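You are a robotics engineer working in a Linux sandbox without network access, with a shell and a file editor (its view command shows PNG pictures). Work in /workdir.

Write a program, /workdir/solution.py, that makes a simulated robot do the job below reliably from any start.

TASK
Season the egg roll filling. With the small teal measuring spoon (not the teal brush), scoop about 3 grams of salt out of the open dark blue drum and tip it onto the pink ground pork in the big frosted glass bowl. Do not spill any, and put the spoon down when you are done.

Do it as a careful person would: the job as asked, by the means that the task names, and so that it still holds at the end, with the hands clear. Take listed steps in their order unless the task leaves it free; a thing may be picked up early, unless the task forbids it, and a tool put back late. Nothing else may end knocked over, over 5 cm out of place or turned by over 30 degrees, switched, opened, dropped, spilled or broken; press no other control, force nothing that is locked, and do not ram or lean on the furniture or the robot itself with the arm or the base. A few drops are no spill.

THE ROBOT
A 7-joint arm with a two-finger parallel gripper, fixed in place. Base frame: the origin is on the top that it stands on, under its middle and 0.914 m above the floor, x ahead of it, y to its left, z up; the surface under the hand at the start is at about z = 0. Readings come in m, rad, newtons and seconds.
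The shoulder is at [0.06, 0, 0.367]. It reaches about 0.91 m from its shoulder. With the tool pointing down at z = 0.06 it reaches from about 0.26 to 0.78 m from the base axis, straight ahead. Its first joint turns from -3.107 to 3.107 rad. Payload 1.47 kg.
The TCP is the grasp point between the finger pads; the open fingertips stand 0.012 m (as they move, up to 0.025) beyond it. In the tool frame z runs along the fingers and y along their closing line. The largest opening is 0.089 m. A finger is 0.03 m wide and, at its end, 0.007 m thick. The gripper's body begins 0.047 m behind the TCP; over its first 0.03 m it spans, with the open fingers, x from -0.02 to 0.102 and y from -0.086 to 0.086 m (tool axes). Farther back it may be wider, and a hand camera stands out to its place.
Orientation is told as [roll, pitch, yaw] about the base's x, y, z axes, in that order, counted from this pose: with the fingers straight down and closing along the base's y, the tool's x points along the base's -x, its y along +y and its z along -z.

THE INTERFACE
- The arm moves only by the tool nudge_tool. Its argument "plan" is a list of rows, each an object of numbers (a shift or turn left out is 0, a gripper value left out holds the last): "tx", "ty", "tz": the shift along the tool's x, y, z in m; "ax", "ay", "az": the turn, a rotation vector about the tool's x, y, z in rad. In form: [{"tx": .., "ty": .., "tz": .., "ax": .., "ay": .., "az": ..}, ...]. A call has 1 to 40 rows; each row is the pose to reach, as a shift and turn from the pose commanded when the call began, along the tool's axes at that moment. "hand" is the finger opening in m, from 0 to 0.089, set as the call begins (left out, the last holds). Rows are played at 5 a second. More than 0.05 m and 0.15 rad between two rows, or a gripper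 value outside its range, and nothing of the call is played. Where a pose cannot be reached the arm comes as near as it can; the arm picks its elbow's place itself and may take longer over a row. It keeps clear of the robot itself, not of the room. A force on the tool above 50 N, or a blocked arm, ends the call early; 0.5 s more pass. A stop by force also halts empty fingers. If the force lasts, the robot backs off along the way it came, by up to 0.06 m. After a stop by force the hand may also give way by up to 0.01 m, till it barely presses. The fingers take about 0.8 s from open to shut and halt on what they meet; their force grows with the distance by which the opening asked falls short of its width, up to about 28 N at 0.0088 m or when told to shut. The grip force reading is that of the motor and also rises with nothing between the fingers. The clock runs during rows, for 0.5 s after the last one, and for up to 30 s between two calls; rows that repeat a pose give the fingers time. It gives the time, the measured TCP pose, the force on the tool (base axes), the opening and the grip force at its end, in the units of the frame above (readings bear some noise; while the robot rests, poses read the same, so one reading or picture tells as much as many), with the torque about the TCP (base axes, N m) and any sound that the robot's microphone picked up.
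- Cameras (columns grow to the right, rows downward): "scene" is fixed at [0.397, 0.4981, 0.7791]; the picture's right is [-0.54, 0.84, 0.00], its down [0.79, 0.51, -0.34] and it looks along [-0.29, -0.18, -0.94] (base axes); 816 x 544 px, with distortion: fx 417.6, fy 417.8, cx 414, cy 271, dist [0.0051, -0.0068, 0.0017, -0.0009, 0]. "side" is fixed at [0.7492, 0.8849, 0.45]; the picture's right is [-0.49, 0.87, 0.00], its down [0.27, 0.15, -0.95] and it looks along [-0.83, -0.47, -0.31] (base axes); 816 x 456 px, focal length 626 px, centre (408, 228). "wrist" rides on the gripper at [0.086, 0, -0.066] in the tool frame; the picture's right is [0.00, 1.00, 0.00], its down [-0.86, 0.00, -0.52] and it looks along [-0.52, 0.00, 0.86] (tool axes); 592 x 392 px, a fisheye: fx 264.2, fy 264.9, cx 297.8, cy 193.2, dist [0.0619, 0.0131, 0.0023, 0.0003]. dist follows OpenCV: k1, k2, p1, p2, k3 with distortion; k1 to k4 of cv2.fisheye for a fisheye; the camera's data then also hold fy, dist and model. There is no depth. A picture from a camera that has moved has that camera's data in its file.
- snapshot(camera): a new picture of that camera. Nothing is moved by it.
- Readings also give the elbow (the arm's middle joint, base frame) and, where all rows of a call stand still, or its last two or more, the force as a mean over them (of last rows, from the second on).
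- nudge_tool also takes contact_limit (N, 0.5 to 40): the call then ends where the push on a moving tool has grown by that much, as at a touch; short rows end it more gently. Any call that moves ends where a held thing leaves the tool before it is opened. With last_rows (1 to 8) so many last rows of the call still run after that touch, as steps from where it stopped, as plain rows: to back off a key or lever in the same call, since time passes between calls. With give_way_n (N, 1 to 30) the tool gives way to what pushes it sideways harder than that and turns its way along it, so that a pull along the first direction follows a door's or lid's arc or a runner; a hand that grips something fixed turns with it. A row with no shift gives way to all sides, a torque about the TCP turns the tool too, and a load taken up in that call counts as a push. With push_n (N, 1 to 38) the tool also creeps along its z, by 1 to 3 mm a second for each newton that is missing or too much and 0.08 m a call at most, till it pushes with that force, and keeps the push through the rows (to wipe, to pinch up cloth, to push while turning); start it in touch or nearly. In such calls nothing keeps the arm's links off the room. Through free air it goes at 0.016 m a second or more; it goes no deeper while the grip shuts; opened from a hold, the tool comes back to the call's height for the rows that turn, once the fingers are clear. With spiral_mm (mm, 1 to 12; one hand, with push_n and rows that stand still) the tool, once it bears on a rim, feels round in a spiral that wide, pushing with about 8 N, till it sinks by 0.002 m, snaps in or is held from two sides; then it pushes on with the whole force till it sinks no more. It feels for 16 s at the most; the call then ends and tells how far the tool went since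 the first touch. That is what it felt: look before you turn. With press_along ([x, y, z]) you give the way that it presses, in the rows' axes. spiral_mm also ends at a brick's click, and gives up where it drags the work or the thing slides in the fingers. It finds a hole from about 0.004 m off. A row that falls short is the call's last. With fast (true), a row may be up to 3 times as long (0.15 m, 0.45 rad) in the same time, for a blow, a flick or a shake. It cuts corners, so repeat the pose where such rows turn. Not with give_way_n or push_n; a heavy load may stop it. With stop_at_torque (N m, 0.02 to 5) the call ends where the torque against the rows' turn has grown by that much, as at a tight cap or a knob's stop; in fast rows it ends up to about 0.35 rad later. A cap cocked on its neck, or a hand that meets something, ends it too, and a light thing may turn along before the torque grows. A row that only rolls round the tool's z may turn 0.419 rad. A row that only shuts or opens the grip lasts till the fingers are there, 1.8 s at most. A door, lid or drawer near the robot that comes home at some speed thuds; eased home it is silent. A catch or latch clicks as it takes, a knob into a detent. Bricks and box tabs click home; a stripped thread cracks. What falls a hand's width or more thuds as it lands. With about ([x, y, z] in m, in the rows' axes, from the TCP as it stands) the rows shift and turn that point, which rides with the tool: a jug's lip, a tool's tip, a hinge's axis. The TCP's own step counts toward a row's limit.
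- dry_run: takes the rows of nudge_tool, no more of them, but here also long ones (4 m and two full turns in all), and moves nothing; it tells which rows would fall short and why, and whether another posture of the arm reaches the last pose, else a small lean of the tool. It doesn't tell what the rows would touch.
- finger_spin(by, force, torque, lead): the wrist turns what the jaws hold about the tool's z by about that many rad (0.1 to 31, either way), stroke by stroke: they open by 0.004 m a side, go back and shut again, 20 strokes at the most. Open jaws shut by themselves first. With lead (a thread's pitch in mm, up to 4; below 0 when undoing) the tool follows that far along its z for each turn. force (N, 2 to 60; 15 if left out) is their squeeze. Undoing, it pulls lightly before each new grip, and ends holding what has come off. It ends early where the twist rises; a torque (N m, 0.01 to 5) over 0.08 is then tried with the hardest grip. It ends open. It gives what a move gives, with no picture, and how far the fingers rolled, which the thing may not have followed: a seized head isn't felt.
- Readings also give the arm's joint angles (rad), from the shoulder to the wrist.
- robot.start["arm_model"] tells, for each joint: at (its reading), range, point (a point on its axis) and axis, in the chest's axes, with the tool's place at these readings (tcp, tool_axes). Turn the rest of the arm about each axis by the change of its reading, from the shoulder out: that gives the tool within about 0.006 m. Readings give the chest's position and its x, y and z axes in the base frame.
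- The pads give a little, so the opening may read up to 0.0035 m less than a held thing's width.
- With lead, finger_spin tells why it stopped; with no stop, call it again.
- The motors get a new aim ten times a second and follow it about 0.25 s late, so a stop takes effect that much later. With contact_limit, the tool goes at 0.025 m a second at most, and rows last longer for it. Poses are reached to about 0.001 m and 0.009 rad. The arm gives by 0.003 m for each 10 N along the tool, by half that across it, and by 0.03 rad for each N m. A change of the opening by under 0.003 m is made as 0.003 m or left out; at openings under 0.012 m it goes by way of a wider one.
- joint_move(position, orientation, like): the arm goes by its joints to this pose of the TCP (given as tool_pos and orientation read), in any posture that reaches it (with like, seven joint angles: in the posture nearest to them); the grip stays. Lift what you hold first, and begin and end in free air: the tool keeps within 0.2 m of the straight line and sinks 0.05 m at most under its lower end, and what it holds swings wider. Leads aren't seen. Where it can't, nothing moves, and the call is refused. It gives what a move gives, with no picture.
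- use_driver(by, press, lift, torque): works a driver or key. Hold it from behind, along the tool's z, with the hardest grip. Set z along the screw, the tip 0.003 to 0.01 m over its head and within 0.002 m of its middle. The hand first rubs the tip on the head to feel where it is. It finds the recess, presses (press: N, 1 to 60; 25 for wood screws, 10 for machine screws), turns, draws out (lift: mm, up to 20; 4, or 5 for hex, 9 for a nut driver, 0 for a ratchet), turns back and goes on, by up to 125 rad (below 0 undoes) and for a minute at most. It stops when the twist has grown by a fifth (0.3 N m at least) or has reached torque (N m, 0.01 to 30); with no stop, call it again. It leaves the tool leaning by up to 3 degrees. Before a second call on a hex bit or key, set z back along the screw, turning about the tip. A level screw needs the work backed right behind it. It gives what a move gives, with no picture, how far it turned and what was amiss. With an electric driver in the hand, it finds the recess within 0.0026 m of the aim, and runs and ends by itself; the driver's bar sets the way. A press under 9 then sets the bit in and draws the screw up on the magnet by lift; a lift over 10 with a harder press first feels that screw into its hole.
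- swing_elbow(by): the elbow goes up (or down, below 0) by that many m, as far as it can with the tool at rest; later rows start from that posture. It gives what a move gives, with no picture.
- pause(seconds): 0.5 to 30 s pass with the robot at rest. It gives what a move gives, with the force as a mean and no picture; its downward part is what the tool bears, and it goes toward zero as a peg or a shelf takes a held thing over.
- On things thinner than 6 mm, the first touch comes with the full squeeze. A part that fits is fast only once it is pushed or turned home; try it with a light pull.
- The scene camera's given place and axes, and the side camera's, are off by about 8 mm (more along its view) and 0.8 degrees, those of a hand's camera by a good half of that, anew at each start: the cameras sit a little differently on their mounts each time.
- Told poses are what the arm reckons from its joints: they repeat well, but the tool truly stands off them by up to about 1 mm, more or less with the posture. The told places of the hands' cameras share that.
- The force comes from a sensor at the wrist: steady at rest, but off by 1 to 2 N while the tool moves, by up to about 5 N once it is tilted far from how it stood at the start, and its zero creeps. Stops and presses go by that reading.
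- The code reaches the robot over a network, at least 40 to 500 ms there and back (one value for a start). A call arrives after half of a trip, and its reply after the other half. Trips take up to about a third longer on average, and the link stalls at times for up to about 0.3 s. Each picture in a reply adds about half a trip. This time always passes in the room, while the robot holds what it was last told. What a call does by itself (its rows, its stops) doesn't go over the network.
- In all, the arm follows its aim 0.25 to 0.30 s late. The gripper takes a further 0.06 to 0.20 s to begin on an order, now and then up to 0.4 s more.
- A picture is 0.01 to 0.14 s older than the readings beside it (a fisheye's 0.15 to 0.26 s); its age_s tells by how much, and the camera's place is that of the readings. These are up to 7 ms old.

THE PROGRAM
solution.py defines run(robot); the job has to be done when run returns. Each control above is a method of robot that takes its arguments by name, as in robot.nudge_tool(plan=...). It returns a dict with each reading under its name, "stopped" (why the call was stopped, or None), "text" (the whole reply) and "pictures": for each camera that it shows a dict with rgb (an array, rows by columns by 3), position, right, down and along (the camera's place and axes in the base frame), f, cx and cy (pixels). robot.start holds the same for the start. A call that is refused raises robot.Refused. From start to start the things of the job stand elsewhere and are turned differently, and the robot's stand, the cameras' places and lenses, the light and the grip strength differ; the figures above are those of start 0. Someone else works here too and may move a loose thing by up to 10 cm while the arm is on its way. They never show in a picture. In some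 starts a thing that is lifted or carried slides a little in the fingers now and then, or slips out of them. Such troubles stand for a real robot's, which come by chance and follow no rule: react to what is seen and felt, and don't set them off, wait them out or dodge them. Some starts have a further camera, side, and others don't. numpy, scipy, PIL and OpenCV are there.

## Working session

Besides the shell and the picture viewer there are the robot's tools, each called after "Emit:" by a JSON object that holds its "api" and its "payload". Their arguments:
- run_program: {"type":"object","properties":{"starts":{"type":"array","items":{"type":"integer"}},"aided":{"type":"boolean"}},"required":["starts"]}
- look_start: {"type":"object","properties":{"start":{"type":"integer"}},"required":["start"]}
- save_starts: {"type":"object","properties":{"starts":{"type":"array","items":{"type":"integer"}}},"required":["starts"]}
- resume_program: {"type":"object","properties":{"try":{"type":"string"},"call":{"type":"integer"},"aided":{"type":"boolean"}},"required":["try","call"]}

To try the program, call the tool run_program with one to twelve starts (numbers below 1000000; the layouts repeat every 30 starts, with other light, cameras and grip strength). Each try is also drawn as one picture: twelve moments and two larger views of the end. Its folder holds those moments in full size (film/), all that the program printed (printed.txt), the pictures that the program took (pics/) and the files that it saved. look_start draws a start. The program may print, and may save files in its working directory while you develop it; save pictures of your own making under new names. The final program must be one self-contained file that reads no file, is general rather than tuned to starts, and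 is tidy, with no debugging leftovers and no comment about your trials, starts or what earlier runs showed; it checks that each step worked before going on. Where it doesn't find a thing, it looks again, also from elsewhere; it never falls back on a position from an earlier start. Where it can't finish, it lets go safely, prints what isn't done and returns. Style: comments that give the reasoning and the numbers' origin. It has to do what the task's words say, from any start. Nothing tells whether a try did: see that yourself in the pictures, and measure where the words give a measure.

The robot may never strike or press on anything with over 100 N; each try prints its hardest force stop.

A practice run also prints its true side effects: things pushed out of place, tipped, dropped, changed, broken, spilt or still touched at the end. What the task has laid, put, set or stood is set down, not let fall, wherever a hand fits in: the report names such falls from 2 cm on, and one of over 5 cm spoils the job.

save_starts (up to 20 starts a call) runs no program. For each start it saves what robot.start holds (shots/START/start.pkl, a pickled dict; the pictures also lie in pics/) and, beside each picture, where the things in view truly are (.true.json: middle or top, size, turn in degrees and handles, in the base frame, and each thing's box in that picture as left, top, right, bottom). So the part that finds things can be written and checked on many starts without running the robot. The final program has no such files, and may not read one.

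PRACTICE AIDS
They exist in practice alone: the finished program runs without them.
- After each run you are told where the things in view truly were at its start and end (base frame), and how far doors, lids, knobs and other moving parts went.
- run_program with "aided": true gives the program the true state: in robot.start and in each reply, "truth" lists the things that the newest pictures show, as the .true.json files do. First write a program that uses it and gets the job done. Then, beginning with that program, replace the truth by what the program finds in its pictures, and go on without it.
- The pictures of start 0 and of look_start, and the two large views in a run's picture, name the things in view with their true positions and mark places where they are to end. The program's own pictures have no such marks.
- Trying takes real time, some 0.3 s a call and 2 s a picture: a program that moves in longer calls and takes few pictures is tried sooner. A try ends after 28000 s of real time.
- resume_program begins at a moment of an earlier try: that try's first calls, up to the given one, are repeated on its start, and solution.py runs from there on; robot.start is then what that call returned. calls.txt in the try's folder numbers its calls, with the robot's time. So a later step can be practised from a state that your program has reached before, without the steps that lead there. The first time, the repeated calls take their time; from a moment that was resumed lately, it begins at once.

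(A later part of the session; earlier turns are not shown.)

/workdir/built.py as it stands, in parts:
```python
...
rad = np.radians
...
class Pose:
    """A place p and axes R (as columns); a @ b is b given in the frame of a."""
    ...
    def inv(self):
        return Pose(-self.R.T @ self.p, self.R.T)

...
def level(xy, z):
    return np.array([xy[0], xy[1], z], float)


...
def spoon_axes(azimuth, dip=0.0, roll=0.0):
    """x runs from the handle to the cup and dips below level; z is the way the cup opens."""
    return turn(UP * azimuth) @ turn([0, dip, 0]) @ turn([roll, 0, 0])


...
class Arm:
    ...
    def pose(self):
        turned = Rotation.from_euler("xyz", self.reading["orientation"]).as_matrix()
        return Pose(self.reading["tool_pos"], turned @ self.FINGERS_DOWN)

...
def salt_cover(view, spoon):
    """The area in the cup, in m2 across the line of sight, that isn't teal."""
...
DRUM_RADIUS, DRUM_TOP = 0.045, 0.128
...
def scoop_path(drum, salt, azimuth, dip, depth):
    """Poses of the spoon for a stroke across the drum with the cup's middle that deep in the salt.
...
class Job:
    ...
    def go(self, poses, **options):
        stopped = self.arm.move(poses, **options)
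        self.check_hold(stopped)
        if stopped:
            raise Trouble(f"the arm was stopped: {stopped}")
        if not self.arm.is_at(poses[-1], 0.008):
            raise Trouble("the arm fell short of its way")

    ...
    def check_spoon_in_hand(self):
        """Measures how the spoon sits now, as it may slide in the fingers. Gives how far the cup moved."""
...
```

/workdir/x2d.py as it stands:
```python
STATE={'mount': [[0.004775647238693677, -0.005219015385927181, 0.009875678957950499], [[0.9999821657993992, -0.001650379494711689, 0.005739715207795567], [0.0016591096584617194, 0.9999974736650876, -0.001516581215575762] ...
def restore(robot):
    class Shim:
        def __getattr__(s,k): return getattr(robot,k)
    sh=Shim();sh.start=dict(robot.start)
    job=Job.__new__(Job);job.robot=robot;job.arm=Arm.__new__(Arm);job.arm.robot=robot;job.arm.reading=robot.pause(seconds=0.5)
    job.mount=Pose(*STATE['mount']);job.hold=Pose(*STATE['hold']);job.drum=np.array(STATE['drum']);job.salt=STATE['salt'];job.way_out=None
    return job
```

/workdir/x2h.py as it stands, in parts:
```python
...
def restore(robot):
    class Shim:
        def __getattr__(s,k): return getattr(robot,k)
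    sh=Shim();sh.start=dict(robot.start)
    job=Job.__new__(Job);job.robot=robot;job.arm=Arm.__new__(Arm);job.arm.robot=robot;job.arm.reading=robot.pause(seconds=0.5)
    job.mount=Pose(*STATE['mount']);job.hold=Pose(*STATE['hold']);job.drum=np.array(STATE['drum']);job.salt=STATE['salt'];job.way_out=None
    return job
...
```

```bash
cd /workdir && cat src/h_plan.py
```

```text
# ------------------------------------------------------------------ planning

TRAVEL = 0.38   # m: the bottle is 0.30 tall, and a move by the joints may sink by 0.05

HELD_GAP = 0.016
PEEP_GAP = 0.045   # open enough for the camera to see the spoon between the fingers
TIPPED = rad(138)   # the grains cling: most leave at 110 degrees, the last at 135
SCOOP_DIPS = ((rad(55), 0.0), (rad(38), 0.3))   # with their costs; the flatter one reaches farther
DEEPEST = 0.018

Task = namedtuple("Task", "poses cost note")   # poses of the tool, the first one in free air
Plan = namedtuple("Plan", "merit lead task posture end")   # lead: the way to the task, None for a swing
Grasp = namedtuple("Grasp", "back azimuth lean roll")   # back from the cup; azimuth from the spoon's


def tool_azimuth(pose):
    return azimuth_of(pose.R[:, 1]) + np.pi / 2


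def grasp_gap(grasp):
    """An opening with 5 mm to spare on each side: a wider one needs more room for its fingers."""
    return 0.011 + (handle_width(grasp.back) if grasp.back else 2 * CUP_RADIUS)


def grasp_pose(spoon, grasp):
    """The tool with the lowest corner of its pads beside the grasped spot, on what bears the spoon."""
    R = tool_axes(azimuth_of(spoon.R[:, 0]) + grasp.azimuth, grasp.lean, grasp.roll)
    gap = grasp_gap(grasp)
    corner = R @ [-0.013 * np.clip(grasp.lean / rad(15), -1, 1), 0, fingertip(gap)]
    lowest = (np.vstack(finger_parts(gap)) @ R[2]).min()
    ground = max(spoon.apply(SPOON_BODY)[:, 2].min(), 0)
    return Pose(level(spoon.apply([-grasp.back, 0, 0]) - corner, ground - lowest), R)


def trailed(spoon, shift):
    """Poses of the spoon while its cup is drawn along the counter and the handle trails behind."""
    path = [spoon]
    for _ in range(10):
        cup = path[-1].p + shift / 10
        path.append(Pose(cup, spoon_axes(azimuth_of(cup - path[-1].apply([-HANDLE_END, 0, 0])), REST_DIP)))
    return path


def scoop_path(drum, salt, azimuth, dip, depth):
    """Poses of the spoon for a stroke across the drum with the cup's middle that deep in the salt.

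    It goes in steeply, as the handle has to pass the near rim, moves towards the far wall and
    levels out while it rises. It begins and ends level over the drum."""
    first, last, slope = (np.interp(dip, rad([38, 55]), pair)
                          for pair in ((0.013, -0.003), (0.024, 0.016), rad([35, 42])))
    keys = [(0.0, DRUM_TOP + 0.035, 0), (first - 0.008, salt + 0.018, dip), (first, salt - depth + 0.004, dip),
            (last, salt - depth, slope), (last + 0.002, salt + 0.002, rad(33)), (0.02, salt + 0.017, rad(22)),
            (0.016, DRUM_TOP + 0.004, rad(10)), (0.005, DRUM_TOP + 0.02, 0), (0.0, DRUM_TOP + 0.035, 0)]
    return [Pose(level(drum + ahead * heading(azimuth), z), spoon_axes(azimuth, down)) for ahead, z, down in keys]


class Planner:
    """Finds ways for the tool that are clear of the room and that the arm can follow."""

    def __init__(self, model, room):
        self.model, self.room = model, room
        self.body = np.vstack(body_parts())

    def room_left(self, poses, gap, hold=None):
        """What is left between the hand and the room on this way, beyond a margin that is 2 mm
        for fingers and spoon, which have to come close to things, and 6 mm for the rest."""
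        poses = poses[:1] + fill_in(poses, 0.015, 0.1)
        p, R = np.array([pose.p for pose in poses]), np.array([pose.R.T for pose in poses])
        near = np.vstack((finger_parts(gap) if gap is not None else finger_parts(HELD_GAP)[2::3])
                         + ([hold.apply(SPOON_BODY)] if hold else []))
        near, body = near @ R + p[:, None], self.body @ R + p[:, None]
        if body[..., 2].min() < 0.01:
            return -1.0
        return min(self.room.clearance(near).min() - 0.002, self.room.clearance(body).min() - 0.006)

    def forearm_clear(self, track):
        """For each path of a track, whether the forearm (0.06 m thick at most) stays off the room."""
        steps, paths = track[::3].shape[:2]
        joints = self.model.forward(track[::3].reshape(-1, 7))[2]
        axis = np.concatenate([np.linspace(joints[:, a], joints[:, b], 6) for a, b in ((3, 5), (5, 6))])
        return (self.room.clearance(axis) > 0.07).all(0).reshape(steps, paths).all(0)

    def transits(self, a, b, gap, hold):
        """Ways from a to b, turning either way round, each at the lowest height that is clear."""
        shoulder = self.model.shoulder
        short = wrap(tool_azimuth(b) - tool_azimuth(a))
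        rest = turn_vector(a.R.T @ turn(-UP * short) @ b.R)
        bearing = azimuth_of(a.p - shoulder)
        sweep = wrap(azimuth_of(b.p - shoulder) - bearing)
        ways = []
        for swing in (short, short - np.copysign(2 * np.pi, short)):
            if abs(swing) > rad(300):
                continue
            shares = np.linspace(0, 1, 2 + int(max(abs(swing), 3 * abs(sweep)) / 0.7))
            radii = np.linspace(apart(a.p, shoulder), apart(b.p, shoulder), len(shares))
            across = [Pose(shoulder + radius * heading(bearing + share * sweep),
                           turn(UP * swing * share) @ a.R @ turn(rest * share))
                      for share, radius in zip(shares, radii)]
            for z in np.arange(max(a.p[2], b.p[2]), TRAVEL + 0.06, 0.03):
                way = [pose.at_height(z) for pose in across]
                if self.room_left(way, gap, hold) > 0.015:
                    ways.append(way)
                    break
        return ways

    def rank(self, leads, tasks, starts):
        """Plans for those of the ways that can be followed from their postures, the best first."""
        if not tasks:
            return []
        track, freedom = self.model.trace(np.array(starts), [(lead or []) + task.poses
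                                                             for lead, task in zip(leads, tasks)])
        travel = np.abs(np.diff(track, axis=0)).max(2).sum(0)
        usable = (freedom > 0.05) & self.forearm_clear(track)
        plans = [Plan(min(freedom[i], 0.45) - 0.02 * travel[i] - tasks[i].cost, leads[i], tasks[i],
                      starts[i], track[-1, i]) for i in np.flatnonzero(usable)]
        return sorted(plans, key=lambda plan: -plan.merit)

    def by_transit(self, tasks, pose, posture, gap, hold):
        """Plans that carry the tool from the pose to a task on a path of our own."""
        pairs = [([pose] + way, task) for task in tasks for way in self.transits(pose, task.poses[0], gap, hold)]
        return self.rank([lead for lead, _ in pairs], [task for _, task in pairs], [posture] * len(pairs))

    def by_swing(self, tasks):
        """Plans that begin high above a task, in whichever posture suits it."""
        if not tasks:
            return []
        tasks = [task._replace(poses=[task.poses[0].at_height(max(TRAVEL, task.poses[0].p[2]))] + task.poses)
                 for task in tasks]
        seeds = np.array([self.model.seeds(task.poses[0].p) for task in tasks])
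        owner = np.repeat(np.arange(len(tasks)), seeds.shape[1])
        q, there = self.model.solve(seeds.reshape(-1, 7), np.array([tasks[i].poses[0].p for i in owner]),
                                    np.array([tasks[i].poses[0].R for i in owner]), 30, ease=0.3)
        there &= (np.abs(q[:, 2]) < 1.2) & (q[:, 1] > -1.2)   # elbow up
        _, distinct = np.unique(np.column_stack([owner, np.rint(q[:, 4:] / 1.5)])[there], axis=0, return_index=True)
        kept = np.flatnonzero(there)[distinct]
        return self.rank([None] * len(kept), [tasks[i] for i in owner[kept]], q[kept])

    def approaches(self, pose, gap, hold, cost, note):
        """Tasks that come down on a pose at the counter: from straight above, or at a slant from
        the side. Their last 25 mm are straight down."""
        if self.room_left([pose, pose.shifted(0.025 * UP)], gap, hold) < 0:
            return []
        tasks = []
        for aside in (0.0, 0.06, 0.12):
            for way in rad(np.arange(0, 360 if aside else 1, 45)):
                entry = pose.shifted(0.13 * UP + aside * heading(way))
                poses = [entry, pose.shifted(0.025 * UP), pose]
                left = self.room_left(poses, gap, hold)
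                if left > 0 and self.room_left([entry.at_height(TRAVEL), entry], PEEP_GAP, hold) > 0.005:
                    tasks.append(Task(poses, cost + aside + 25 * max(0.012 - left, 0), note))
            if tasks and apart(pose.p, self.model.shoulder) > 0.3:   # nearer, the arm may need a slant
                break
        return sorted(tasks, key=lambda task: task.cost)[:8]

    def grasps(self, spoon, choices):
        """Plans to take the lying spoon by one of the choices, which are pairs of grasp and cost."""
        tasks = []
        for grasp, cost in choices:
            pose = grasp_pose(spoon, grasp)
            tasks += self.approaches(pose, grasp_gap(grasp), pose.inv() @ spoon, cost, grasp)
        return self.by_swing(sorted(tasks, key=lambda task: task.cost)[:120])

    def grasp_room(self, spoon, choices):
        """The most room that one of the grasps has round the lying spoon."""
        return max(self.room_left([grasp_pose(spoon, grasp)], grasp_gap(grasp)) for grasp, _ in choices)

    def slides(self, spoon, choices):
        """Plans to draw the spoon, by a corner of the shut fingers in its cup, to where one of the
        grasps has room. The cup is round, so the hand may lean any way that is free."""
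        goals = []
        for length, way in product((0.03, 0.05, 0.075, 0.1), rad(np.arange(0, 360, 22.5))):
            path = trailed(spoon, length * heading(way))
            swept = np.array([pose.apply(SPOON_BODY) for pose in path[1:]])
            left = self.grasp_room(path[-1], choices) if self.room.clearance(swept).min() > 0.003 else -1
            if left > 0.004:
                rough = self.room.bare_round(np.array([pose.p for pose in path[1:]])).min() < 0.01
                goals.append((2 * length + 20 * max(0.02 - left, 0) + 0.3 * rough, path[-1]))
        tasks = []
        for azimuth, lean, roll in product(rad(np.arange(0, 360, 10)), rad([55, 42, -35]), rad([0, -15, 15])):
            R = tool_axes(azimuth, lean, roll)
            pose = Pose(spoon.p - 0.009 * UP - R @ [-0.015 * np.sign(lean), 0, fingertip(0)], R)
            for task in self.approaches(pose, 0.0, None, 0.4 * abs(roll), None)[:2]:
                for cost, goal in sorted(goals, key=lambda pair: pair[0])[:8]:
                    after = [pose.shifted(goal.p - spoon.p + z * UP) for z in (0, 0.13)]
                    if self.room_left([pose] + after, 0.0) > 0:
                        tasks.append(Task(task.poses + after, task.cost + cost, goal))
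        return self.by_swing(sorted(tasks, key=lambda task: task.cost)[:120])

    def resting_places(self, near, azimuth):
        """Poses for the spoon with 2 cm of bare counter all round, with a cost; the nearest first."""
        spots = plane_grid(near, 0.4, 0.025, CUP_DEPTH).reshape(-1, 3)
        places = []
        for swing in rad(np.arange(-180, 180, 30)):
            R = spoon_axes(azimuth + swing, REST_DIP)
            cups = spots + 0.05 * heading(azimuth + swing)
            free = self.room.bare_round(cups[:, None] + OUTLINE[::4] @ R.T).min(1) >= 0.02
            places += [(2 * apart(spot, near) + 0.06 * abs(swing), Pose(cup, R))
                       for spot, cup in zip(spots[free], cups[free])]
        return sorted(places, key=lambda place: place[0])

    def scoops(self, drum, salt, hold):
        """Tasks that scoop at the greatest depth, one for each azimuth and dip that is clear."""
        tasks = []
        for azimuth, (dip, cost) in product(rad(np.arange(0, 360, 15)), SCOOP_DIPS):
            poses = [spoon @ hold.inv() for spoon in scoop_path(drum, salt, azimuth, dip, DEEPEST)]
            if self.room_left(poses, None) > 0.006:
                tasks.append(Task(poses, cost, (azimuth, dip)))
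        return tasks

    def tips(self, target, highest, hold, pose, posture):
        """Plans that carry the level spoon over the target and turn it over about its cup.

        The turn ends with the camera under the hand, where the hand has to rise least."""
        tasks = []
        for azimuth, swing in product(tool_azimuth(pose) + rad(np.arange(-160, 161, 40)),
                                      rad([-130, -90, -50, -15, 15, 50, 90, 130, 180])):
            first = spoon_axes(azimuth)
            last = spoon_axes(azimuth + swing + np.pi, TIPPED)
            spoons = fill_in([Pose(target, first), Pose(target, last)], 1, 0.25)
            poses = [spoon @ hold.inv() for spoon in [Pose(target, first)] + spoons]
            for rise in np.arange(0, highest - target[2], 0.01):
                raised = [pose.shifted(rise * UP) for pose in poses]
                if self.room_left(raised[::-2], HELD_GAP, hold) > 0.012:
                    tasks.append(Task(raised, 4 * rise, None))
                    break
        return self.by_transit(tasks, pose, posture, HELD_GAP, hold)
```

```bash
cd /workdir && cat src/i_job.py; cat x1.py x2.py x2h.py mk.py dev.py
```

```text
# ------------------------------------------------------------------ the job

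OPEN = 0.089
GUARD = 6.0   # N: well over the sensor's 2 N of error in motion, and too little to shift the bowl

# Grasps to work with. The camera faces the cup, so that it can count the salt, and the hand leans
# back over the handle, so that it needn't point upwards to tip the cup over.
WORK_LEANS = ((rad(45), 0.0), (rad(37), 0.05), (rad(30), 0.15), (rad(53), 0.1), (rad(60), 0.25))
WORK_SPOTS = ((0.075, 0.0), (0.085, 0.1))
# Any sound grasp, just to move the spoon. Only near the cup is it high enough for a rolled hand.
ANY_GRASPS = [(Grasp(back, rad(flip), rad(lean), rad(roll)), 0.02 * abs(roll) + 3 * abs(back - 0.05) + 0.002 * abs(lean))
              for back in (0.0, 0.03, 0.05, 0.07, 0.09) for flip in (0, 180) for lean in (-40, -20, 0, 20, 40, 55)
              for roll in ((0, -10, 10) if back < 0.06 else (0,))]


class Lost(Trouble):
    """The spoon has left the fingers."""


class Job:
    def __init__(self, robot):
        self.robot, self.arm = robot, Arm(robot)
        self.mount = Pose(np.zeros(3), np.eye(3))
        self.stations = []
        self.room = self.planner = None
        self.bowl = self.pork = self.drum = self.salt = None
        self.spoon = None     # its pose while it lies
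        self.hold = None      # its pose in the tool frame while it is held
        self.way_out = None   # the pose in free air from which the hand came down to the counter

    # -- moving and looking

    def go(self, poses, **options):
        stopped = self.arm.move(poses, **options)
        self.check_hold(stopped)
        if stopped:
            raise Trouble(f"the arm was stopped: {stopped}")
        if not self.arm.is_at(poses[-1], 0.008):
            raise Trouble("the arm fell short of its way")

    def check_hold(self, stopped=None):
        if self.hold and (self.arm.gap < 0.005 or "left the tool" in (stopped or "")):
            self.hold = None
            raise Lost("the spoon slipped out of the fingers")

    def back_out(self):
        """Leaves the counter the way the hand came."""
        if self.way_out:
            self.go([self.arm.pose.shifted(0.02 * UP), self.way_out], step=0.015)
            self.way_out = None

    def rise(self):
        self.back_out()
        if self.arm.pose.p[2] < TRAVEL - 0.01:
            self.go([self.arm.pose.at_height(TRAVEL)])

    def begin(self, plans):
        """Goes to the start of the first of the plans that the arm agrees to, and gives that plan."""
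        for plan in plans[:6]:
            if plan.lead is None:
                self.rise()
                there = self.arm.swing_to(plan.task.poses[0], plan.posture)
                self.check_hold(self.arm.reading["stopped"])
                if there and self.arm.can_follow(plan.task.poses):
                    self.go(plan.task.poses[1:2])
                    return plan._replace(task=plan.task._replace(poses=plan.task.poses[1:]))
            elif self.arm.can_follow(plan.lead + plan.task.poses):
                self.go(plan.lead + plan.task.poses[:1], step=0.025, turn_step=0.1)
                return plan
        return None

    def look(self):
        self.arm.reading = self.robot.pause(seconds=0.5)   # pictures are up to 0.26 s old
        view = View(self.robot.snapshot(camera="wrist")["pictures"]["wrist"], self.mount)
        view.hide([self.arm.pose.apply(part) for part in finger_parts(self.arm.gap) + body_parts()[:1]])
        return view

    # -- finding the things

    def station(self, target, swivel):
        """Three pictures from 0.47 m above the target, or from as near to that as is easy to reach."""
        self.rise()
        if self.arm.gap < OPEN - 0.01:
            self.arm.set_gap(OPEN)
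        model = self.arm.model
        bearing = azimuth_of(target - model.shoulder)
        eye = level(model.shoulder + np.clip(apart(target, model.shoulder), 0.36, 0.66) * heading(bearing), 0.47)
        facing = bearing + swivel
        # The camera looks 31 degrees back from the fingers; they would hide what lies further back.
        R = tool_axes(facing, rad(17) + np.arctan2((target - eye) @ heading(facing), 0.42))
        poses = [Pose(eye + 0.04 * heading(facing + a) - R @ CAMERA, R) for a in rad([0, 120, 240])]
        q, there = model.solve(np.vstack([self.arm.joints, model.seeds(eye)]), poses[0].p, R, 30, ease=0.3)
        if not there.any() or not self.arm.swing_to(poses[0], min(q[there], key=lambda a: np.abs(a[2::2]).sum())):
            return []
        views = [self.look()]
        for pose in poses[1:]:
            self.arm.move([pose])
            views.append(self.look())
        return views

    def lookouts(self, first):
        """Places to look from: the first one, then others ever further round the robot."""
        shoulder = self.arm.model.shoulder
        return [first] + [shoulder + reach * heading(azimuth_of(first - shoulder) + rad(swing))
                          for swing in (25, -25, 65, -65, 110, -110, 155, -155) for reach in (0.33, 0.7)]

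    def survey(self):
        """Looks round till pork, drum and spoon are found, each in pictures from right above it.

        Four stations at least make a clean map. The hand faces another way at each of them,
        which lets align tell the camera's mount."""
        lookouts = self.lookouts(self.arm.pose.p if self.spoon is None else self.spoon.p)
        self.stations, visited, found = [], [], []
        while True:
            wanted = found + (lookouts if len(found) < 3 or len(self.stations) < 4 else [])
            wanted = [place for place in wanted if all(apart(place, seen) > 0.15 for seen in visited)]
            if not wanted:
                break
            visited.append(wanted[0])
            if views := self.station(wanted[0], (-0.5, 0.5, 0.0)[len(self.stations) % 3]):
                self.stations.append(views)
                self.mount = align([view for views in self.stations[-5:] for view in views], self.mount, True)
                found = self.find_things()
        if len(found) < 3:
            names = [name for name in ("pork", "drum", "spoon") if getattr(self, name) is None]
            raise Trouble("could not find the " + " or the ".join(names))
        self.salt = self.room.salt_level(self.drum)
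        self.room.take_out(self.spoon)
        self.settle()

    def find_spoon_again(self):
        """Looks for the spoon where it should lie, and then from higher up and from elsewhere."""
        self.back_out()
        self.arm.set_gap(PEEP_GAP)
        seen = self.sight_lying_spoon()
        for number, place in enumerate(self.lookouts(self.spoon.p)):
            if seen is None and (views := self.station(place, (0.0, 0.5, -0.5)[number % 3])):
                align(views, self.mount, False)
                seen = find_spoon(views)
        if seen is None:
            raise Trouble("could not find the spoon again")
        self.spoon = seen
        self.arm.set_gap(PEEP_GAP)

    def find_things(self):
        self.room = room = Room(self.stations, self.arm.model.shoulder)
        self.bowl = room.vessel(room.bowl_guesses(), BOWL_RADIUS, BOWL_TOP)
        self.drum = room.vessel(room.drum_guesses(), DRUM_RADIUS, DRUM_TOP)
        self.pork = None if self.bowl is None else pork_spot(room.nearest_views(self.bowl), self.bowl)
        self.spoon = find_spoon(room.views[-9:])
        return [place for place in (self.pork, self.drum, self.spoon and self.spoon.p) if place is not None]

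    def settle(self):
        self.room.settle(self.bowl, self.drum, (self.bowl + self.drum + self.spoon.p) / 3)
        self.planner = Planner(self.arm.model, self.room)

    def sight_spoon(self, guess, slack):
        """The spoon's pose near the guess in a new picture, or None if it isn't there."""
        self.view = self.look()
        fits = []
        for slide in (0, -0.012, 0.012, -0.025, 0.025):
            fits.append(fit_spoon([self.view], guess.shifted(slide * guess.R[:, 0]), np.array(slack)))
            if fits[-1][1][0] > 0.85:
                break
        pose, (share,) = max(fits, key=lambda fit: fit[1][0])
        return pose if share > 0.6 else None

    def sight_lying_spoon(self):
        return self.sight_spoon(self.spoon, [0.01, 0.01, 0.002, 0.01, 0.01, 0.1])

    def check_spoon_in_hand(self):
        """Measures how the spoon sits now, as it may slide in the fingers. Gives how far the cup moved."""
        self.check_hold()
        expected = self.arm.pose @ self.hold
        seen = self.sight_spoon(expected, [0.01, 0.003, 0.004, 0.03, 0.08, 0.03])
        self.check_hold()
        if seen is None:
            raise Trouble("the spoon isn't where it should be in the fingers")
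        self.hold = self.arm.pose.inv() @ seen
        return np.linalg.norm(seen.p - expected.p)

    # -- taking the spoon and putting it down

    def work_grasps(self):
        """The grasps, with their costs, with which the arm can scoop in the drum."""
        choices = []
        for (lean, lean_cost), (back, back_cost) in product(WORK_LEANS, WORK_SPOTS):
            grasp = Grasp(back, 0.0, lean, 0.0)
            hold = grasp_pose(self.spoon, grasp).inv() @ self.spoon
            plans = self.planner.by_swing(self.planner.scoops(self.drum, self.salt, hold))
            if plans:
                choices.append((grasp, lean_cost + back_cost + 0.4 - plans[0].merit))
        if not choices:
            raise Trouble("the drum is out of reach")
        least = min(cost for _, cost in choices)
        return [(grasp, cost - least) for grasp, cost in choices]

    def touch_down(self, pose):
        """Goes straight down to about the pose till it touches. Gives how much higher that was."""
        self.go([pose.shifted(0.01 * UP)], step=0.005, contact_limit=GUARD)
        stopped = self.arm.move([pose.shifted(-0.008 * UP)], step=0.002, contact_limit=3)
        self.check_hold(stopped)
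        return self.arm.pose.p[2] - pose.p[2]

    def pick(self, plan):
        """From the start of a grasping plan: takes the spoon. False if it has moved or is missed."""
        grasp, pose = plan.task.note, plan.task.poses[-1]
        for height in (None, 0.025):
            if height:
                self.arm.set_gap(grasp_gap(grasp))
                self.way_out = plan.task.poses[0]
                self.go([pose.shifted(height * UP)], contact_limit=GUARD)
            seen = self.sight_lying_spoon()
            if seen is None or np.linalg.norm(grasp_pose(seen, grasp).p - plan.task.poses[-1].p) > 0.012:
                return False
            self.spoon, pose = seen, grasp_pose(seen, grasp)
        self.go([pose.shifted(0.025 * UP)])
        if self.touch_down(pose) > 0.007:   # a finger stands on something
            return False
        self.go([self.arm.pose.shifted(0.0018 * UP)])   # just off the counter; the tips come forward as they shut
        self.arm.set_gap(0.0)
        if abs(self.arm.gap + 0.011 - grasp_gap(grasp)) > 0.005:
            self.arm.set_gap(grasp_gap(grasp))
            return False
        self.hold = self.arm.pose.inv() @ self.spoon
        self.back_out()
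        return True

    def slide(self, plan):
        """From the start of a sliding plan: draws the spoon out. False if it has moved meanwhile."""
        entry, hover, pose, drawn, exit_pose = plan.task.poses
        seen = self.sight_lying_spoon()
        if seen is None or apart(seen.p, self.spoon.p) > 0.01:
            return False
        self.arm.set_gap(0.0)
        self.way_out = entry
        self.go([hover.shifted(seen.p - self.spoon.p)], contact_limit=GUARD)
        self.touch_down(pose.shifted(seen.p - self.spoon.p))
        self.go([self.arm.pose.shifted(0.0015 * UP)])
        self.arm.move([drawn.at_height(self.arm.pose.p[2])], step=0.005, contact_limit=GUARD)
        self.way_out, self.spoon = exit_pose, plan.task.note
        return True

    def put_down(self, choices=None):
        """Lays the spoon on the nearest bare counter; given grasps, where one of them is easy."""
        gap = self.arm.gap + 0.011
        places = self.planner.resting_places(self.spoon.apply([-0.05, 0, 0]), azimuth_of(self.spoon.R[:, 0]))
        tasks, plans = [], []
        for cost, place in places:
            if choices:
                grasps = self.planner.grasp_room(place, choices[:1]) > 0.012 and self.planner.grasps(place, choices)
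                if not grasps or grasps[0].merit < 0.1:
                    continue
                cost = cost / 2 - grasps[0].merit
            tasks += self.planner.approaches(place @ self.hold.inv(), gap, self.hold, cost, place)[:1]
            if len(tasks) == 30:
                plans, tasks = self.carry_plans(tasks), []
                if plans:
                    break
        plan = self.begin(plans or self.carry_plans(tasks))
        if plan is None:
            raise Trouble("found no place to put the spoon down")
        self.way_out, hover, pose = plan.task.poses
        self.go([hover], contact_limit=GUARD)
        self.touch_down(pose)
        self.spoon, self.hold = self.arm.pose @ self.hold, None
        self.arm.set_gap(gap)
        self.back_out()

    def carry_plans(self, tasks):
        """Plans to take the empty spoon to one of the tasks: low and direct where the arm can."""
        return (self.planner.by_transit(tasks, self.arm.pose, self.arm.joints, self.arm.gap, self.hold)[:3]
                + self.planner.by_swing(tasks)[:3])

    def take_spoon(self):
        """Gets the spoon into a working grasp, moving it first if it lies too tight for one."""
        choices = self.work_grasps()
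        self.rise()
        self.arm.set_gap(PEEP_GAP)
        for _ in range(8):
            planner = self.planner
            plan = self.begin([plan for plan in planner.grasps(self.spoon, choices) if plan.merit > -0.05])
            if plan:
                if self.pick(plan):
                    return
            elif plan := self.begin([plan for plan in planner.grasps(self.spoon, ANY_GRASPS) if plan.merit > -0.1]):
                if self.pick(plan):
                    self.put_down(choices)
            elif plan := self.begin(planner.slides(self.spoon, ANY_GRASPS[::3])):
                self.slide(plan)
            else:
                raise Trouble("the hand can't get at the spoon")
            self.find_spoon_again()
        raise Trouble("could not get hold of the spoon")
import pickle,time
def keep(job,name):
    P=lambda p:(p.p,p.R)
    pickle.dump(dict(mount=P(job.mount),hold=P(job.hold),drum=job.drum,salt=job.salt,note=job.note,pork=job.pork),open(name,'wb'))
def trace(cls,name):
    f=getattr(cls,name)
    def g(self,*a,**k):
        r=f(self,*a,**k)
        x=r
        if isinstance(r,Plan): x=(round(float(r.merit),2),r.lead is None,np.round(r.task.note,2).tolist() if isinstance(r.task.note,tuple) else r.task.note and r.task.note.p.round(3))
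        elif isinstance(r,float): x=round(r,4)
        print(f"{self.arm.reading['t']:.0f} {name} {x}",end='; ')
        return r
    setattr(cls,name,g)
for n in ('survey','begin','pick','slide','put_down','touch_down','check_spoon_in_hand'): trace(Job,n)
def run(robot):
    job=Job(robot);job.survey()
    job.take_spoon()
    job.check_spoon_in_hand();print(job.arm.gap,job.hold.p.round(4),job.salt)
    T=job.planner.scoops(job.drum,job.salt,job.hold)
    plan=job.begin(job.carry_plans(T));print(job.arm.joints,plan.end.round(2))
    job.check_spoon_in_hand();print(job.hold.p.round(4),rim_near([job.view],job.drum,DRUM_RADIUS,DRUM_TOP,0.11))
    job.stations=[];job.note=plan.task.note;keep(job,'job.pkl')
def run(robot):
    job=restore(robot);az,dip=STATE['note']
    for depth in (0.003,0.005,0.007,0.007,0.009,0.009,0.011,0.013):
        job.go([s@job.hold.inv() for s in scoop_path(job.drum,job.salt,az,dip,depth)],step=0.006,turn_step=0.08)
        d=job.check_spoon_in_hand()
        print(depth,round(job.arm.reading['t']),round(d,4),round(salt_cover(job.view,job.arm.pose@job.hold)*1e6))
import pickle,sys
run=sys.argv[1];d=pickle.load(open(run+'/job.pkl','rb'))
L=lambda x:[L(y) for y in x] if isinstance(x,(tuple,list)) else x.tolist() if hasattr(x,'tolist') else x
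open('x2d.py','w').write('STATE='+repr({k:L(v) for k,v in d.items()})+'''
def restore(robot):
    class Shim:
        def __getattr__(s,k): return getattr(robot,k)
    sh=Shim();sh.start=dict(robot.start)
    job=Job.__new__(Job);job.robot=robot;job.arm=Arm.__new__(Arm);job.arm.robot=robot;job.arm.reading=robot.pause(seconds=0.5)
    job.mount=Pose(*STATE['mount']);job.hold=Pose(*STATE['hold']);job.drum=np.array(STATE['drum']);job.salt=STATE['salt'];job.way_out=None
    return job
''')
import sys,glob
S=''.join(open(f).read() for f in sorted(glob.glob('/workdir/src/[a-z]_*.py')))
for f in sys.argv[1:]: S+='\n\n'+open(f).read()
compile(S,'s','exec');open('/workdir/solution.py','w').write(S)
import glob,json,os,pickle,sys,time,cv2,numpy as np
from mont import mont
np.set_printoptions(precision=4,suppress=True,linewidth=160)
SRC=''.join(open(f).read() for f in sorted(glob.glob('/workdir/src/[a-z]_*.py')))
open('/workdir/built.py','w').write(SRC)
from built import *
def load(f):
    d=json.load(open(f[:-4]+'.json'));d['rgb']=cv2.imread(f)[...,::-1].copy();return d
def start_of(s): return pickle.load(open(f'/workdir/shots/{s%30}/start.pkl','rb'))
def truth_of(s):
    th={}
    for f in glob.glob(f'/workdir/shots/{s%30}/pics/*.true.json'):
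        for t in json.load(open(f))['things']: th[t['name']]=t
    return th
def seat_of(s):
    st=start_of(s)
    class R: start=st
    return Arm(R).pose.inv()@View(st['pictures']['wrist']).told
def wrist_views(run,gap=0.089):
    s=int(run.split('start')[-1]);seat=seat_of(s);out=[]
    for f in sorted(glob.glob(run+'/pics/*_wrist.png')):
        v=View(load(f));v.tool=v.told@seat.inv();v.name=os.path.basename(f)[:3]
        v.hide([v.tool.apply(p) for p in finger_parts(gap)+body_parts()[:1]]);out.append(v)
    return s,out
class Fake:
    def __init__(s,st): s.start=st
def replay(run,n=None,first=0):
    """job with the survey of a run rebuilt from its pictures"""
    f=f'/workdir/v/J{os.path.basename(run)}_{first}.pkl'
    s=int(run.split('start')[-1]);job=Job(Fake(start_of(s)))
    if os.path.exists(f): job.stations,job.mount=pickle.load(open(f,'rb'))
    else:
        calls=[l.split() for l in open(run+'/calls.txt')];names=[c[-1] for c in calls];pat='joint_move pause snapshot nudge_tool pause snapshot nudge_tool pause snapshot'.split()
        at=[i for i in range(first,len(names)) if names[i:i+9]==pat]
        at=[a for k,a in enumerate(at) if a-at[0]<=10*k][:n]
        V=wrist_views(run)[1][1:]
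        for a in at:
            job.stations.append([V[names[:a+j].count('snapshot')] for j in (2,5,8)])
        job.mount=align([v for st in job.stations for v in st],job.mount,True)
        pickle.dump((job.stations,job.mount),open(f,'wb'))
    job.find_things();job.salt=job.room.salt_level(job.drum);job.room.take_out(job.spoon);job.settle();return job
def hmap(z):
    im=cv2.applyColorMap(np.clip(np.maximum(z+0.005,0)**0.6*600,0,255).astype(np.uint8),cv2.COLORMAP_TURBO);im[z==-1]=0;return im
def brief(pl,n=2): return [(round(float(p.merit),2),round(float(p.task.cost),2),np.round(p.task.note,2).tolist() if isinstance(p.task.note,tuple) else None) for p in pl[:n]]
```

```bash
cd /workdir && ls runs; cat cv.py pv.py mont.py; cat runs/015_start45/printed.txt; tail -30 runs/015_start45/calls.txt; ls runs/015_start45/pics
```

```text
003_start0
004_start0
005_start21
006_start8
007_start8
008_start38
009_start38
010_start38
011_start14
011_start15
011_start23
011_start5
012_start31
013_start31
013_start44
013_start45
014_start38
014_start45
015_start45
import sys,glob,cv2,numpy as np,os
from mont import mont
run=glob.glob('runs/'+sys.argv[1]+'*')[0];a=int(sys.argv[2]);b=int(sys.argv[3]) if len(sys.argv)>3 else 999
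F=sorted(glob.glob(run+'/pics/*_wrist.png'))[a:b];ims=[]
for f in F:
    im=cv2.imread(f);d=np.minimum(im[...,0],im[...,1]).astype(float)-im[...,2]
    m=d[:190,240:360]>30;ys=np.flatnonzero(m.sum(1)>5);y=max(0,ys[0]-14) if len(ys) else 40
    ims.append(im[y:y+100,248:348])
mont(ims,'v/a.png',6,2.5,[a+i for i in range(len(F))])
import sys,glob
from mont import mont
import os
run=glob.glob('runs/'+sys.argv[1]+'*')[0];a=int(sys.argv[2]);b=int(sys.argv[3]) if len(sys.argv)>3 else 999
sc=float(sys.argv[4]) if len(sys.argv)>4 else 0.8
F=sorted(glob.glob(run+'/pics/*_wrist.png'))[a:b]
mont(F,'v/a.png',int(1500/(592*sc)),sc,[f'{a+i}:'+os.path.basename(f)[:3] for i,f in enumerate(F)]);print(len(F))
import sys,cv2,numpy as np
def mont(files,out,cols,scale=1.0,labels=None):
    ims=[cv2.imread(f) if isinstance(f,str) else f for f in files]
    ims=[cv2.resize(i,None,fx=scale,fy=scale,interpolation=cv2.INTER_AREA if scale<1 else cv2.INTER_CUBIC) for i in ims]
    h=max(i.shape[0] for i in ims);w=max(i.shape[1] for i in ims)
    rows=(len(ims)+cols-1)//cols
    M=np.zeros((rows*h,cols*w,3),np.uint8)
    for k,i in enumerate(ims):
        i=i.copy()
        if labels: cv2.putText(i,str(labels[k]),(5,20),0,0.6,(0,255,255),2)
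        M[k//cols*h:k//cols*h+i.shape[0],k%cols*w:k%cols*w+i.shape[1]]=i
    cv2.imwrite(out,M)
0.003 266 0.0029 175
0.005 275 0.0005 167
0.007 284 0.0005 282
0.007 293 0.0004 305
0.009 302 0.0007 358
0.009 312 0.0005 391
0.011 321 0.0007 433
0.013 330 0.001 453
116 249.9 s snapshot
117 251.0 s dry_run
118 254.1 s nudge_tool
119 255.4 s pause
120 255.6 s snapshot
121 256.9 s pause
122 264.5 s nudge_tool
123 265.7 s pause
124 265.9 s snapshot
125 273.6 s nudge_tool
126 274.8 s pause
127 275.0 s snapshot
128 282.7 s nudge_tool
129 283.9 s pause
130 284.1 s snapshot
131 291.9 s nudge_tool
132 293.1 s pause
133 293.3 s snapshot
134 301.1 s nudge_tool
135 302.4 s pause
136 302.6 s snapshot
137 310.5 s nudge_tool
138 311.7 s pause
139 311.9 s snapshot
140 319.8 s nudge_tool
141 321.0 s pause
142 321.2 s snapshot
143 329.1 s nudge_tool
144 330.3 s pause
145 330.5 s snapshot
146_wrist.json
146_wrist.png
151_wrist.json
151_wrist.png
155_wrist.json
155_wrist.png
158_wrist.json
158_wrist.png
162_wrist.json
162_wrist.png
165_wrist.json
165_wrist.png
169_wrist.json
169_wrist.png
172_wrist.json
172_wrist.png
176_wrist.json
176_wrist.png
```

View /workdir/start0/pics/000_scene.png

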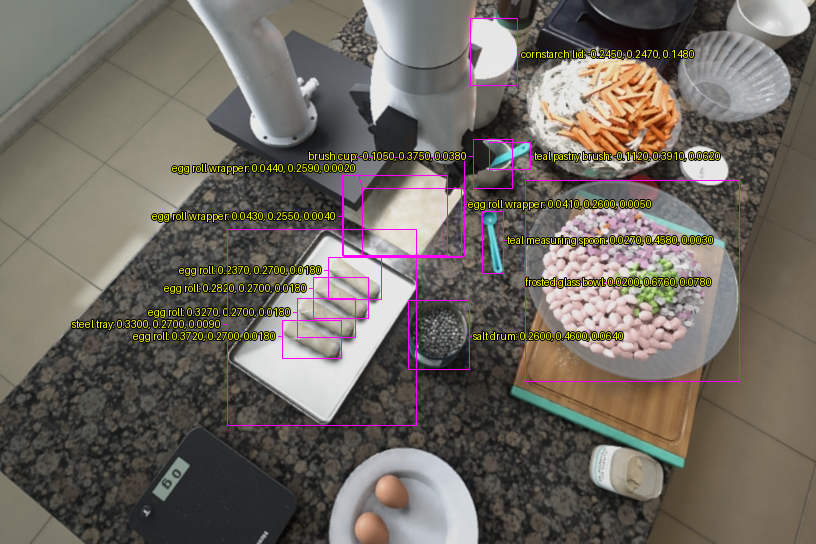

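```bash
cd /workdir && python cv.py 015 0 && python pv.py 015 3 5 1.2 && cp v/a.png v/b.png && python cv.py 015 0
```

```text
2
```

View /workdir/v/a.png

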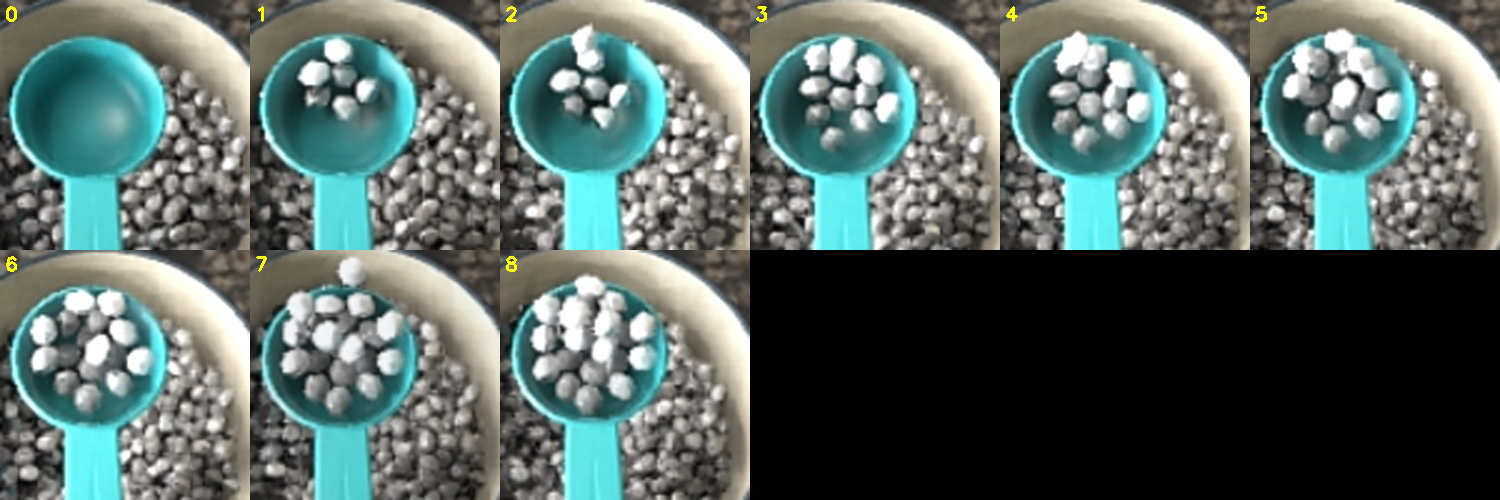

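View /workdir/v/b.png

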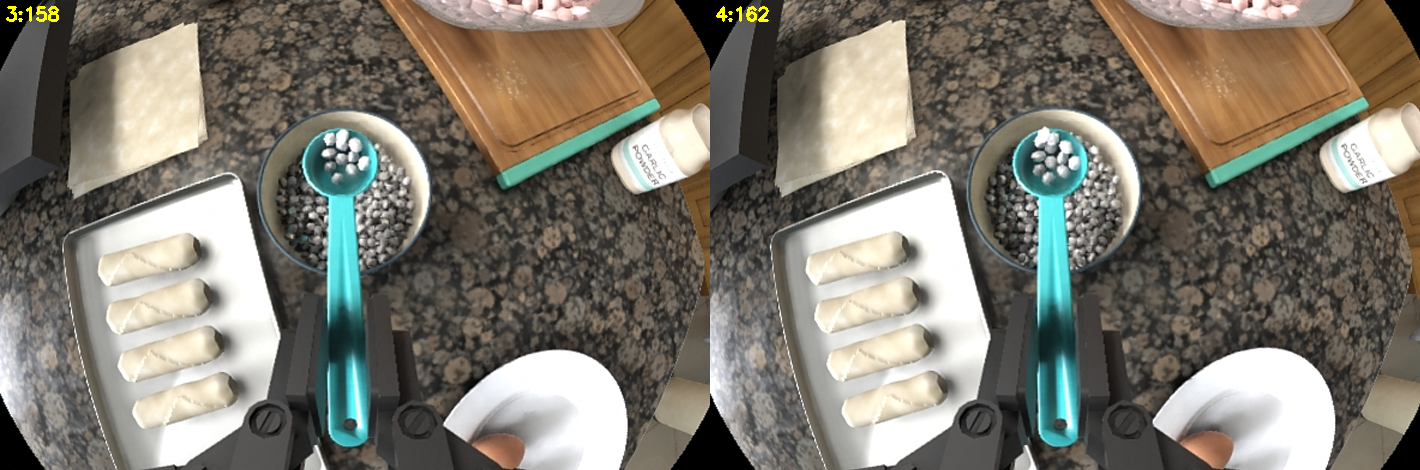

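```bash
cd /workdir && cat > x2.py <<'EOF'
def run(robot):
    job=restore(robot);az,dip=STATE['note']
    def see(tag):
        job.check_spoon_in_hand()
        print(tag,round(salt_cover(job.view,job.arm.pose@job.hold)*1e6),end='; ')
    def at(z,d): return Pose(level(job.drum,DRUM_TOP+z),spoon_axes(az,rad(d)))@job.hold.inv()
    for depth in (0.005,0.006,0.007,0.008):
        job.go([s@job.hold.inv() for s in scoop_path(job.drum,job.salt,az,dip,depth)],step=0.006,turn_step=0.08)
        see(depth)
        for b in (20,32):
            job.go([at(0.045,-b),at(0.045,-b),at(0.035,0)],step=0.01,turn_step=0.1)
            see(b)
        print()
EOF
python x2h.py runs/014_start45 && python mk.py x2d.py x2.py
```

```text
(no output)
```

Emit:
{"api": "resume_program", "payload": {"try": "runs/014_start45", "call": 120}}

```text
start 45: the program ran to its end; ended at 330 s after 37 calls; force stops 0; side effects: measuring spoon is still touched; picture: runs/016_start45/film.png
truly, at the start (base frame, m): teal measuring spoon middle [0.128, 0.515, 0.003], turned 172.0 degrees; salt drum middle [0.26, 0.46, 0.064], turned 0.0 degrees; frosted glass bowl middle [0.02, 0.676, 0.078], turned 0.0 degrees; teal pastry brush middle [-0.112, 0.391, 0.062], turned 109.0 degrees; brush cup middle [-0.105, 0.375, 0.038], turned 0.0 degrees; carrot piece middle [-0.149, 0.597, 0.02], turned 100.0 degrees; carrot piece middle [-0.136, 0.624, 0.023], turned 20.0 degrees; cornstarch lid middle [-0.245, 0.247, 0.148], turned 0.0 degrees; big fluted bowl middle [-0.297, 0.511, 0.054], turned 0.0 degrees; garlic powder lid middle [-0.24, 0.665, 0.008], turned 0.0 degrees; cornstarch canister middle [-0.245, 0.247, 0.076], turned 0.0 degrees; cutting board middle [0.028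, 0.734, 0.008], turned 8.0 degrees; oyster sauce cap middle [-0.426, 0.25, 0.29], turned 112.0 degrees; egg roll wrapper middle [0.041, 0.26, 0.005], its own corners [[-0.057, 0.177, 0.003], [0.12, 0.161, 0.005], [0.136, 0.339, 0.005], [-0.041, 0.355, 0.004]], 100% lying open; egg roll wrapper middle [0.038, 0.258, 0.003], its own corners [[-0.056, 0.172, 0.002], [0.121, 0.162, 0.002], [0.132, 0.34, 0.003], [-0.046, 0.35, 0.002]], 100% lying open; egg roll wrapper middle [0.044, 0.259, 0.002], its own corners [[-0.043, 0.165, 0.002], [0.135, 0.171, 0.001], [0.13, 0.349, 0.002], [-0.048, 0.343, 0.002]], 100% lying open
truly, at the end (base frame, m): teal measuring spoon middle [0.309, 0.446, 0.156], turned -15.0 degrees; salt drum middle [0.26, 0.46, 0.064], turned 0.0 degrees; frosted glass bowl middle [0.02, 0.676, 0.078], turned 0.0 degrees; egg roll middle [0.327, 0.27, 0.018], turned 93.0 degrees; egg roll middle [0.372, 0.27, 0.018], turned 96.0 degrees; egg roll middle [0.282, 0.27, 0.018], turned 90.0 degrees; egg middle [0.502, 0.527, 0.025], turned -11.0 degrees; steel tray middle [0.33, 0.27, 0.009], turned 0.0 degrees; egg roll middle [0.237, 0.27, 0.018], turned 87.0 degrees; egg middle [0.561, 0.529, 0.025], turned -43.0 degrees; white plate middle [0.535, 0.568, 0.012], turned 0.0 degrees; egg roll wrapper middle [0.044, 0.259, 0.002], its own corners [[-0.043, 0.165, 0.002], [0.135, 0.171, 0.001], [0.13, 0.349, 0.002], [-0.048, 0.343, 0.002]], 100% lying open; egg roll wrapper middle [0.041, 0.26, 0.005], its own corners [[-0.057, 0.177, 0.003], [0.12, 0.161, 0.005], [0.136, 0.339, 0.005], [-0.041, 0.355, 0.004]], 100% lying open; egg roll wrapper middle [0.043, 0.255, 0.004], its own corners [[-0.04, 0.158, 0.004], [0.137, 0.17, 0.004], [0.126, 0.348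, 0.004], [-0.052, 0.336, 0.004]], 100% lying open; egg roll wrapper middle [0.038, 0.258, 0.003], its own corners [[-0.056, 0.172, 0.002], [0.121, 0.162, 0.002], [0.132, 0.34, 0.003], [-0.046, 0.35, 0.002]], 100% lying open; garlic powder jar middle [0.285, 0.815, 0.056], turned 15.0 degrees
0.005 139; 20 111; 32 113; 
0.006 261; 20 232; 32 232; 
0.007 342; 20 318; 32 301; 
0.008 362; 20 351; 32 336;
```

```bash
cd /workdir; python cv.py 016 0
```

```text
(no output)
```

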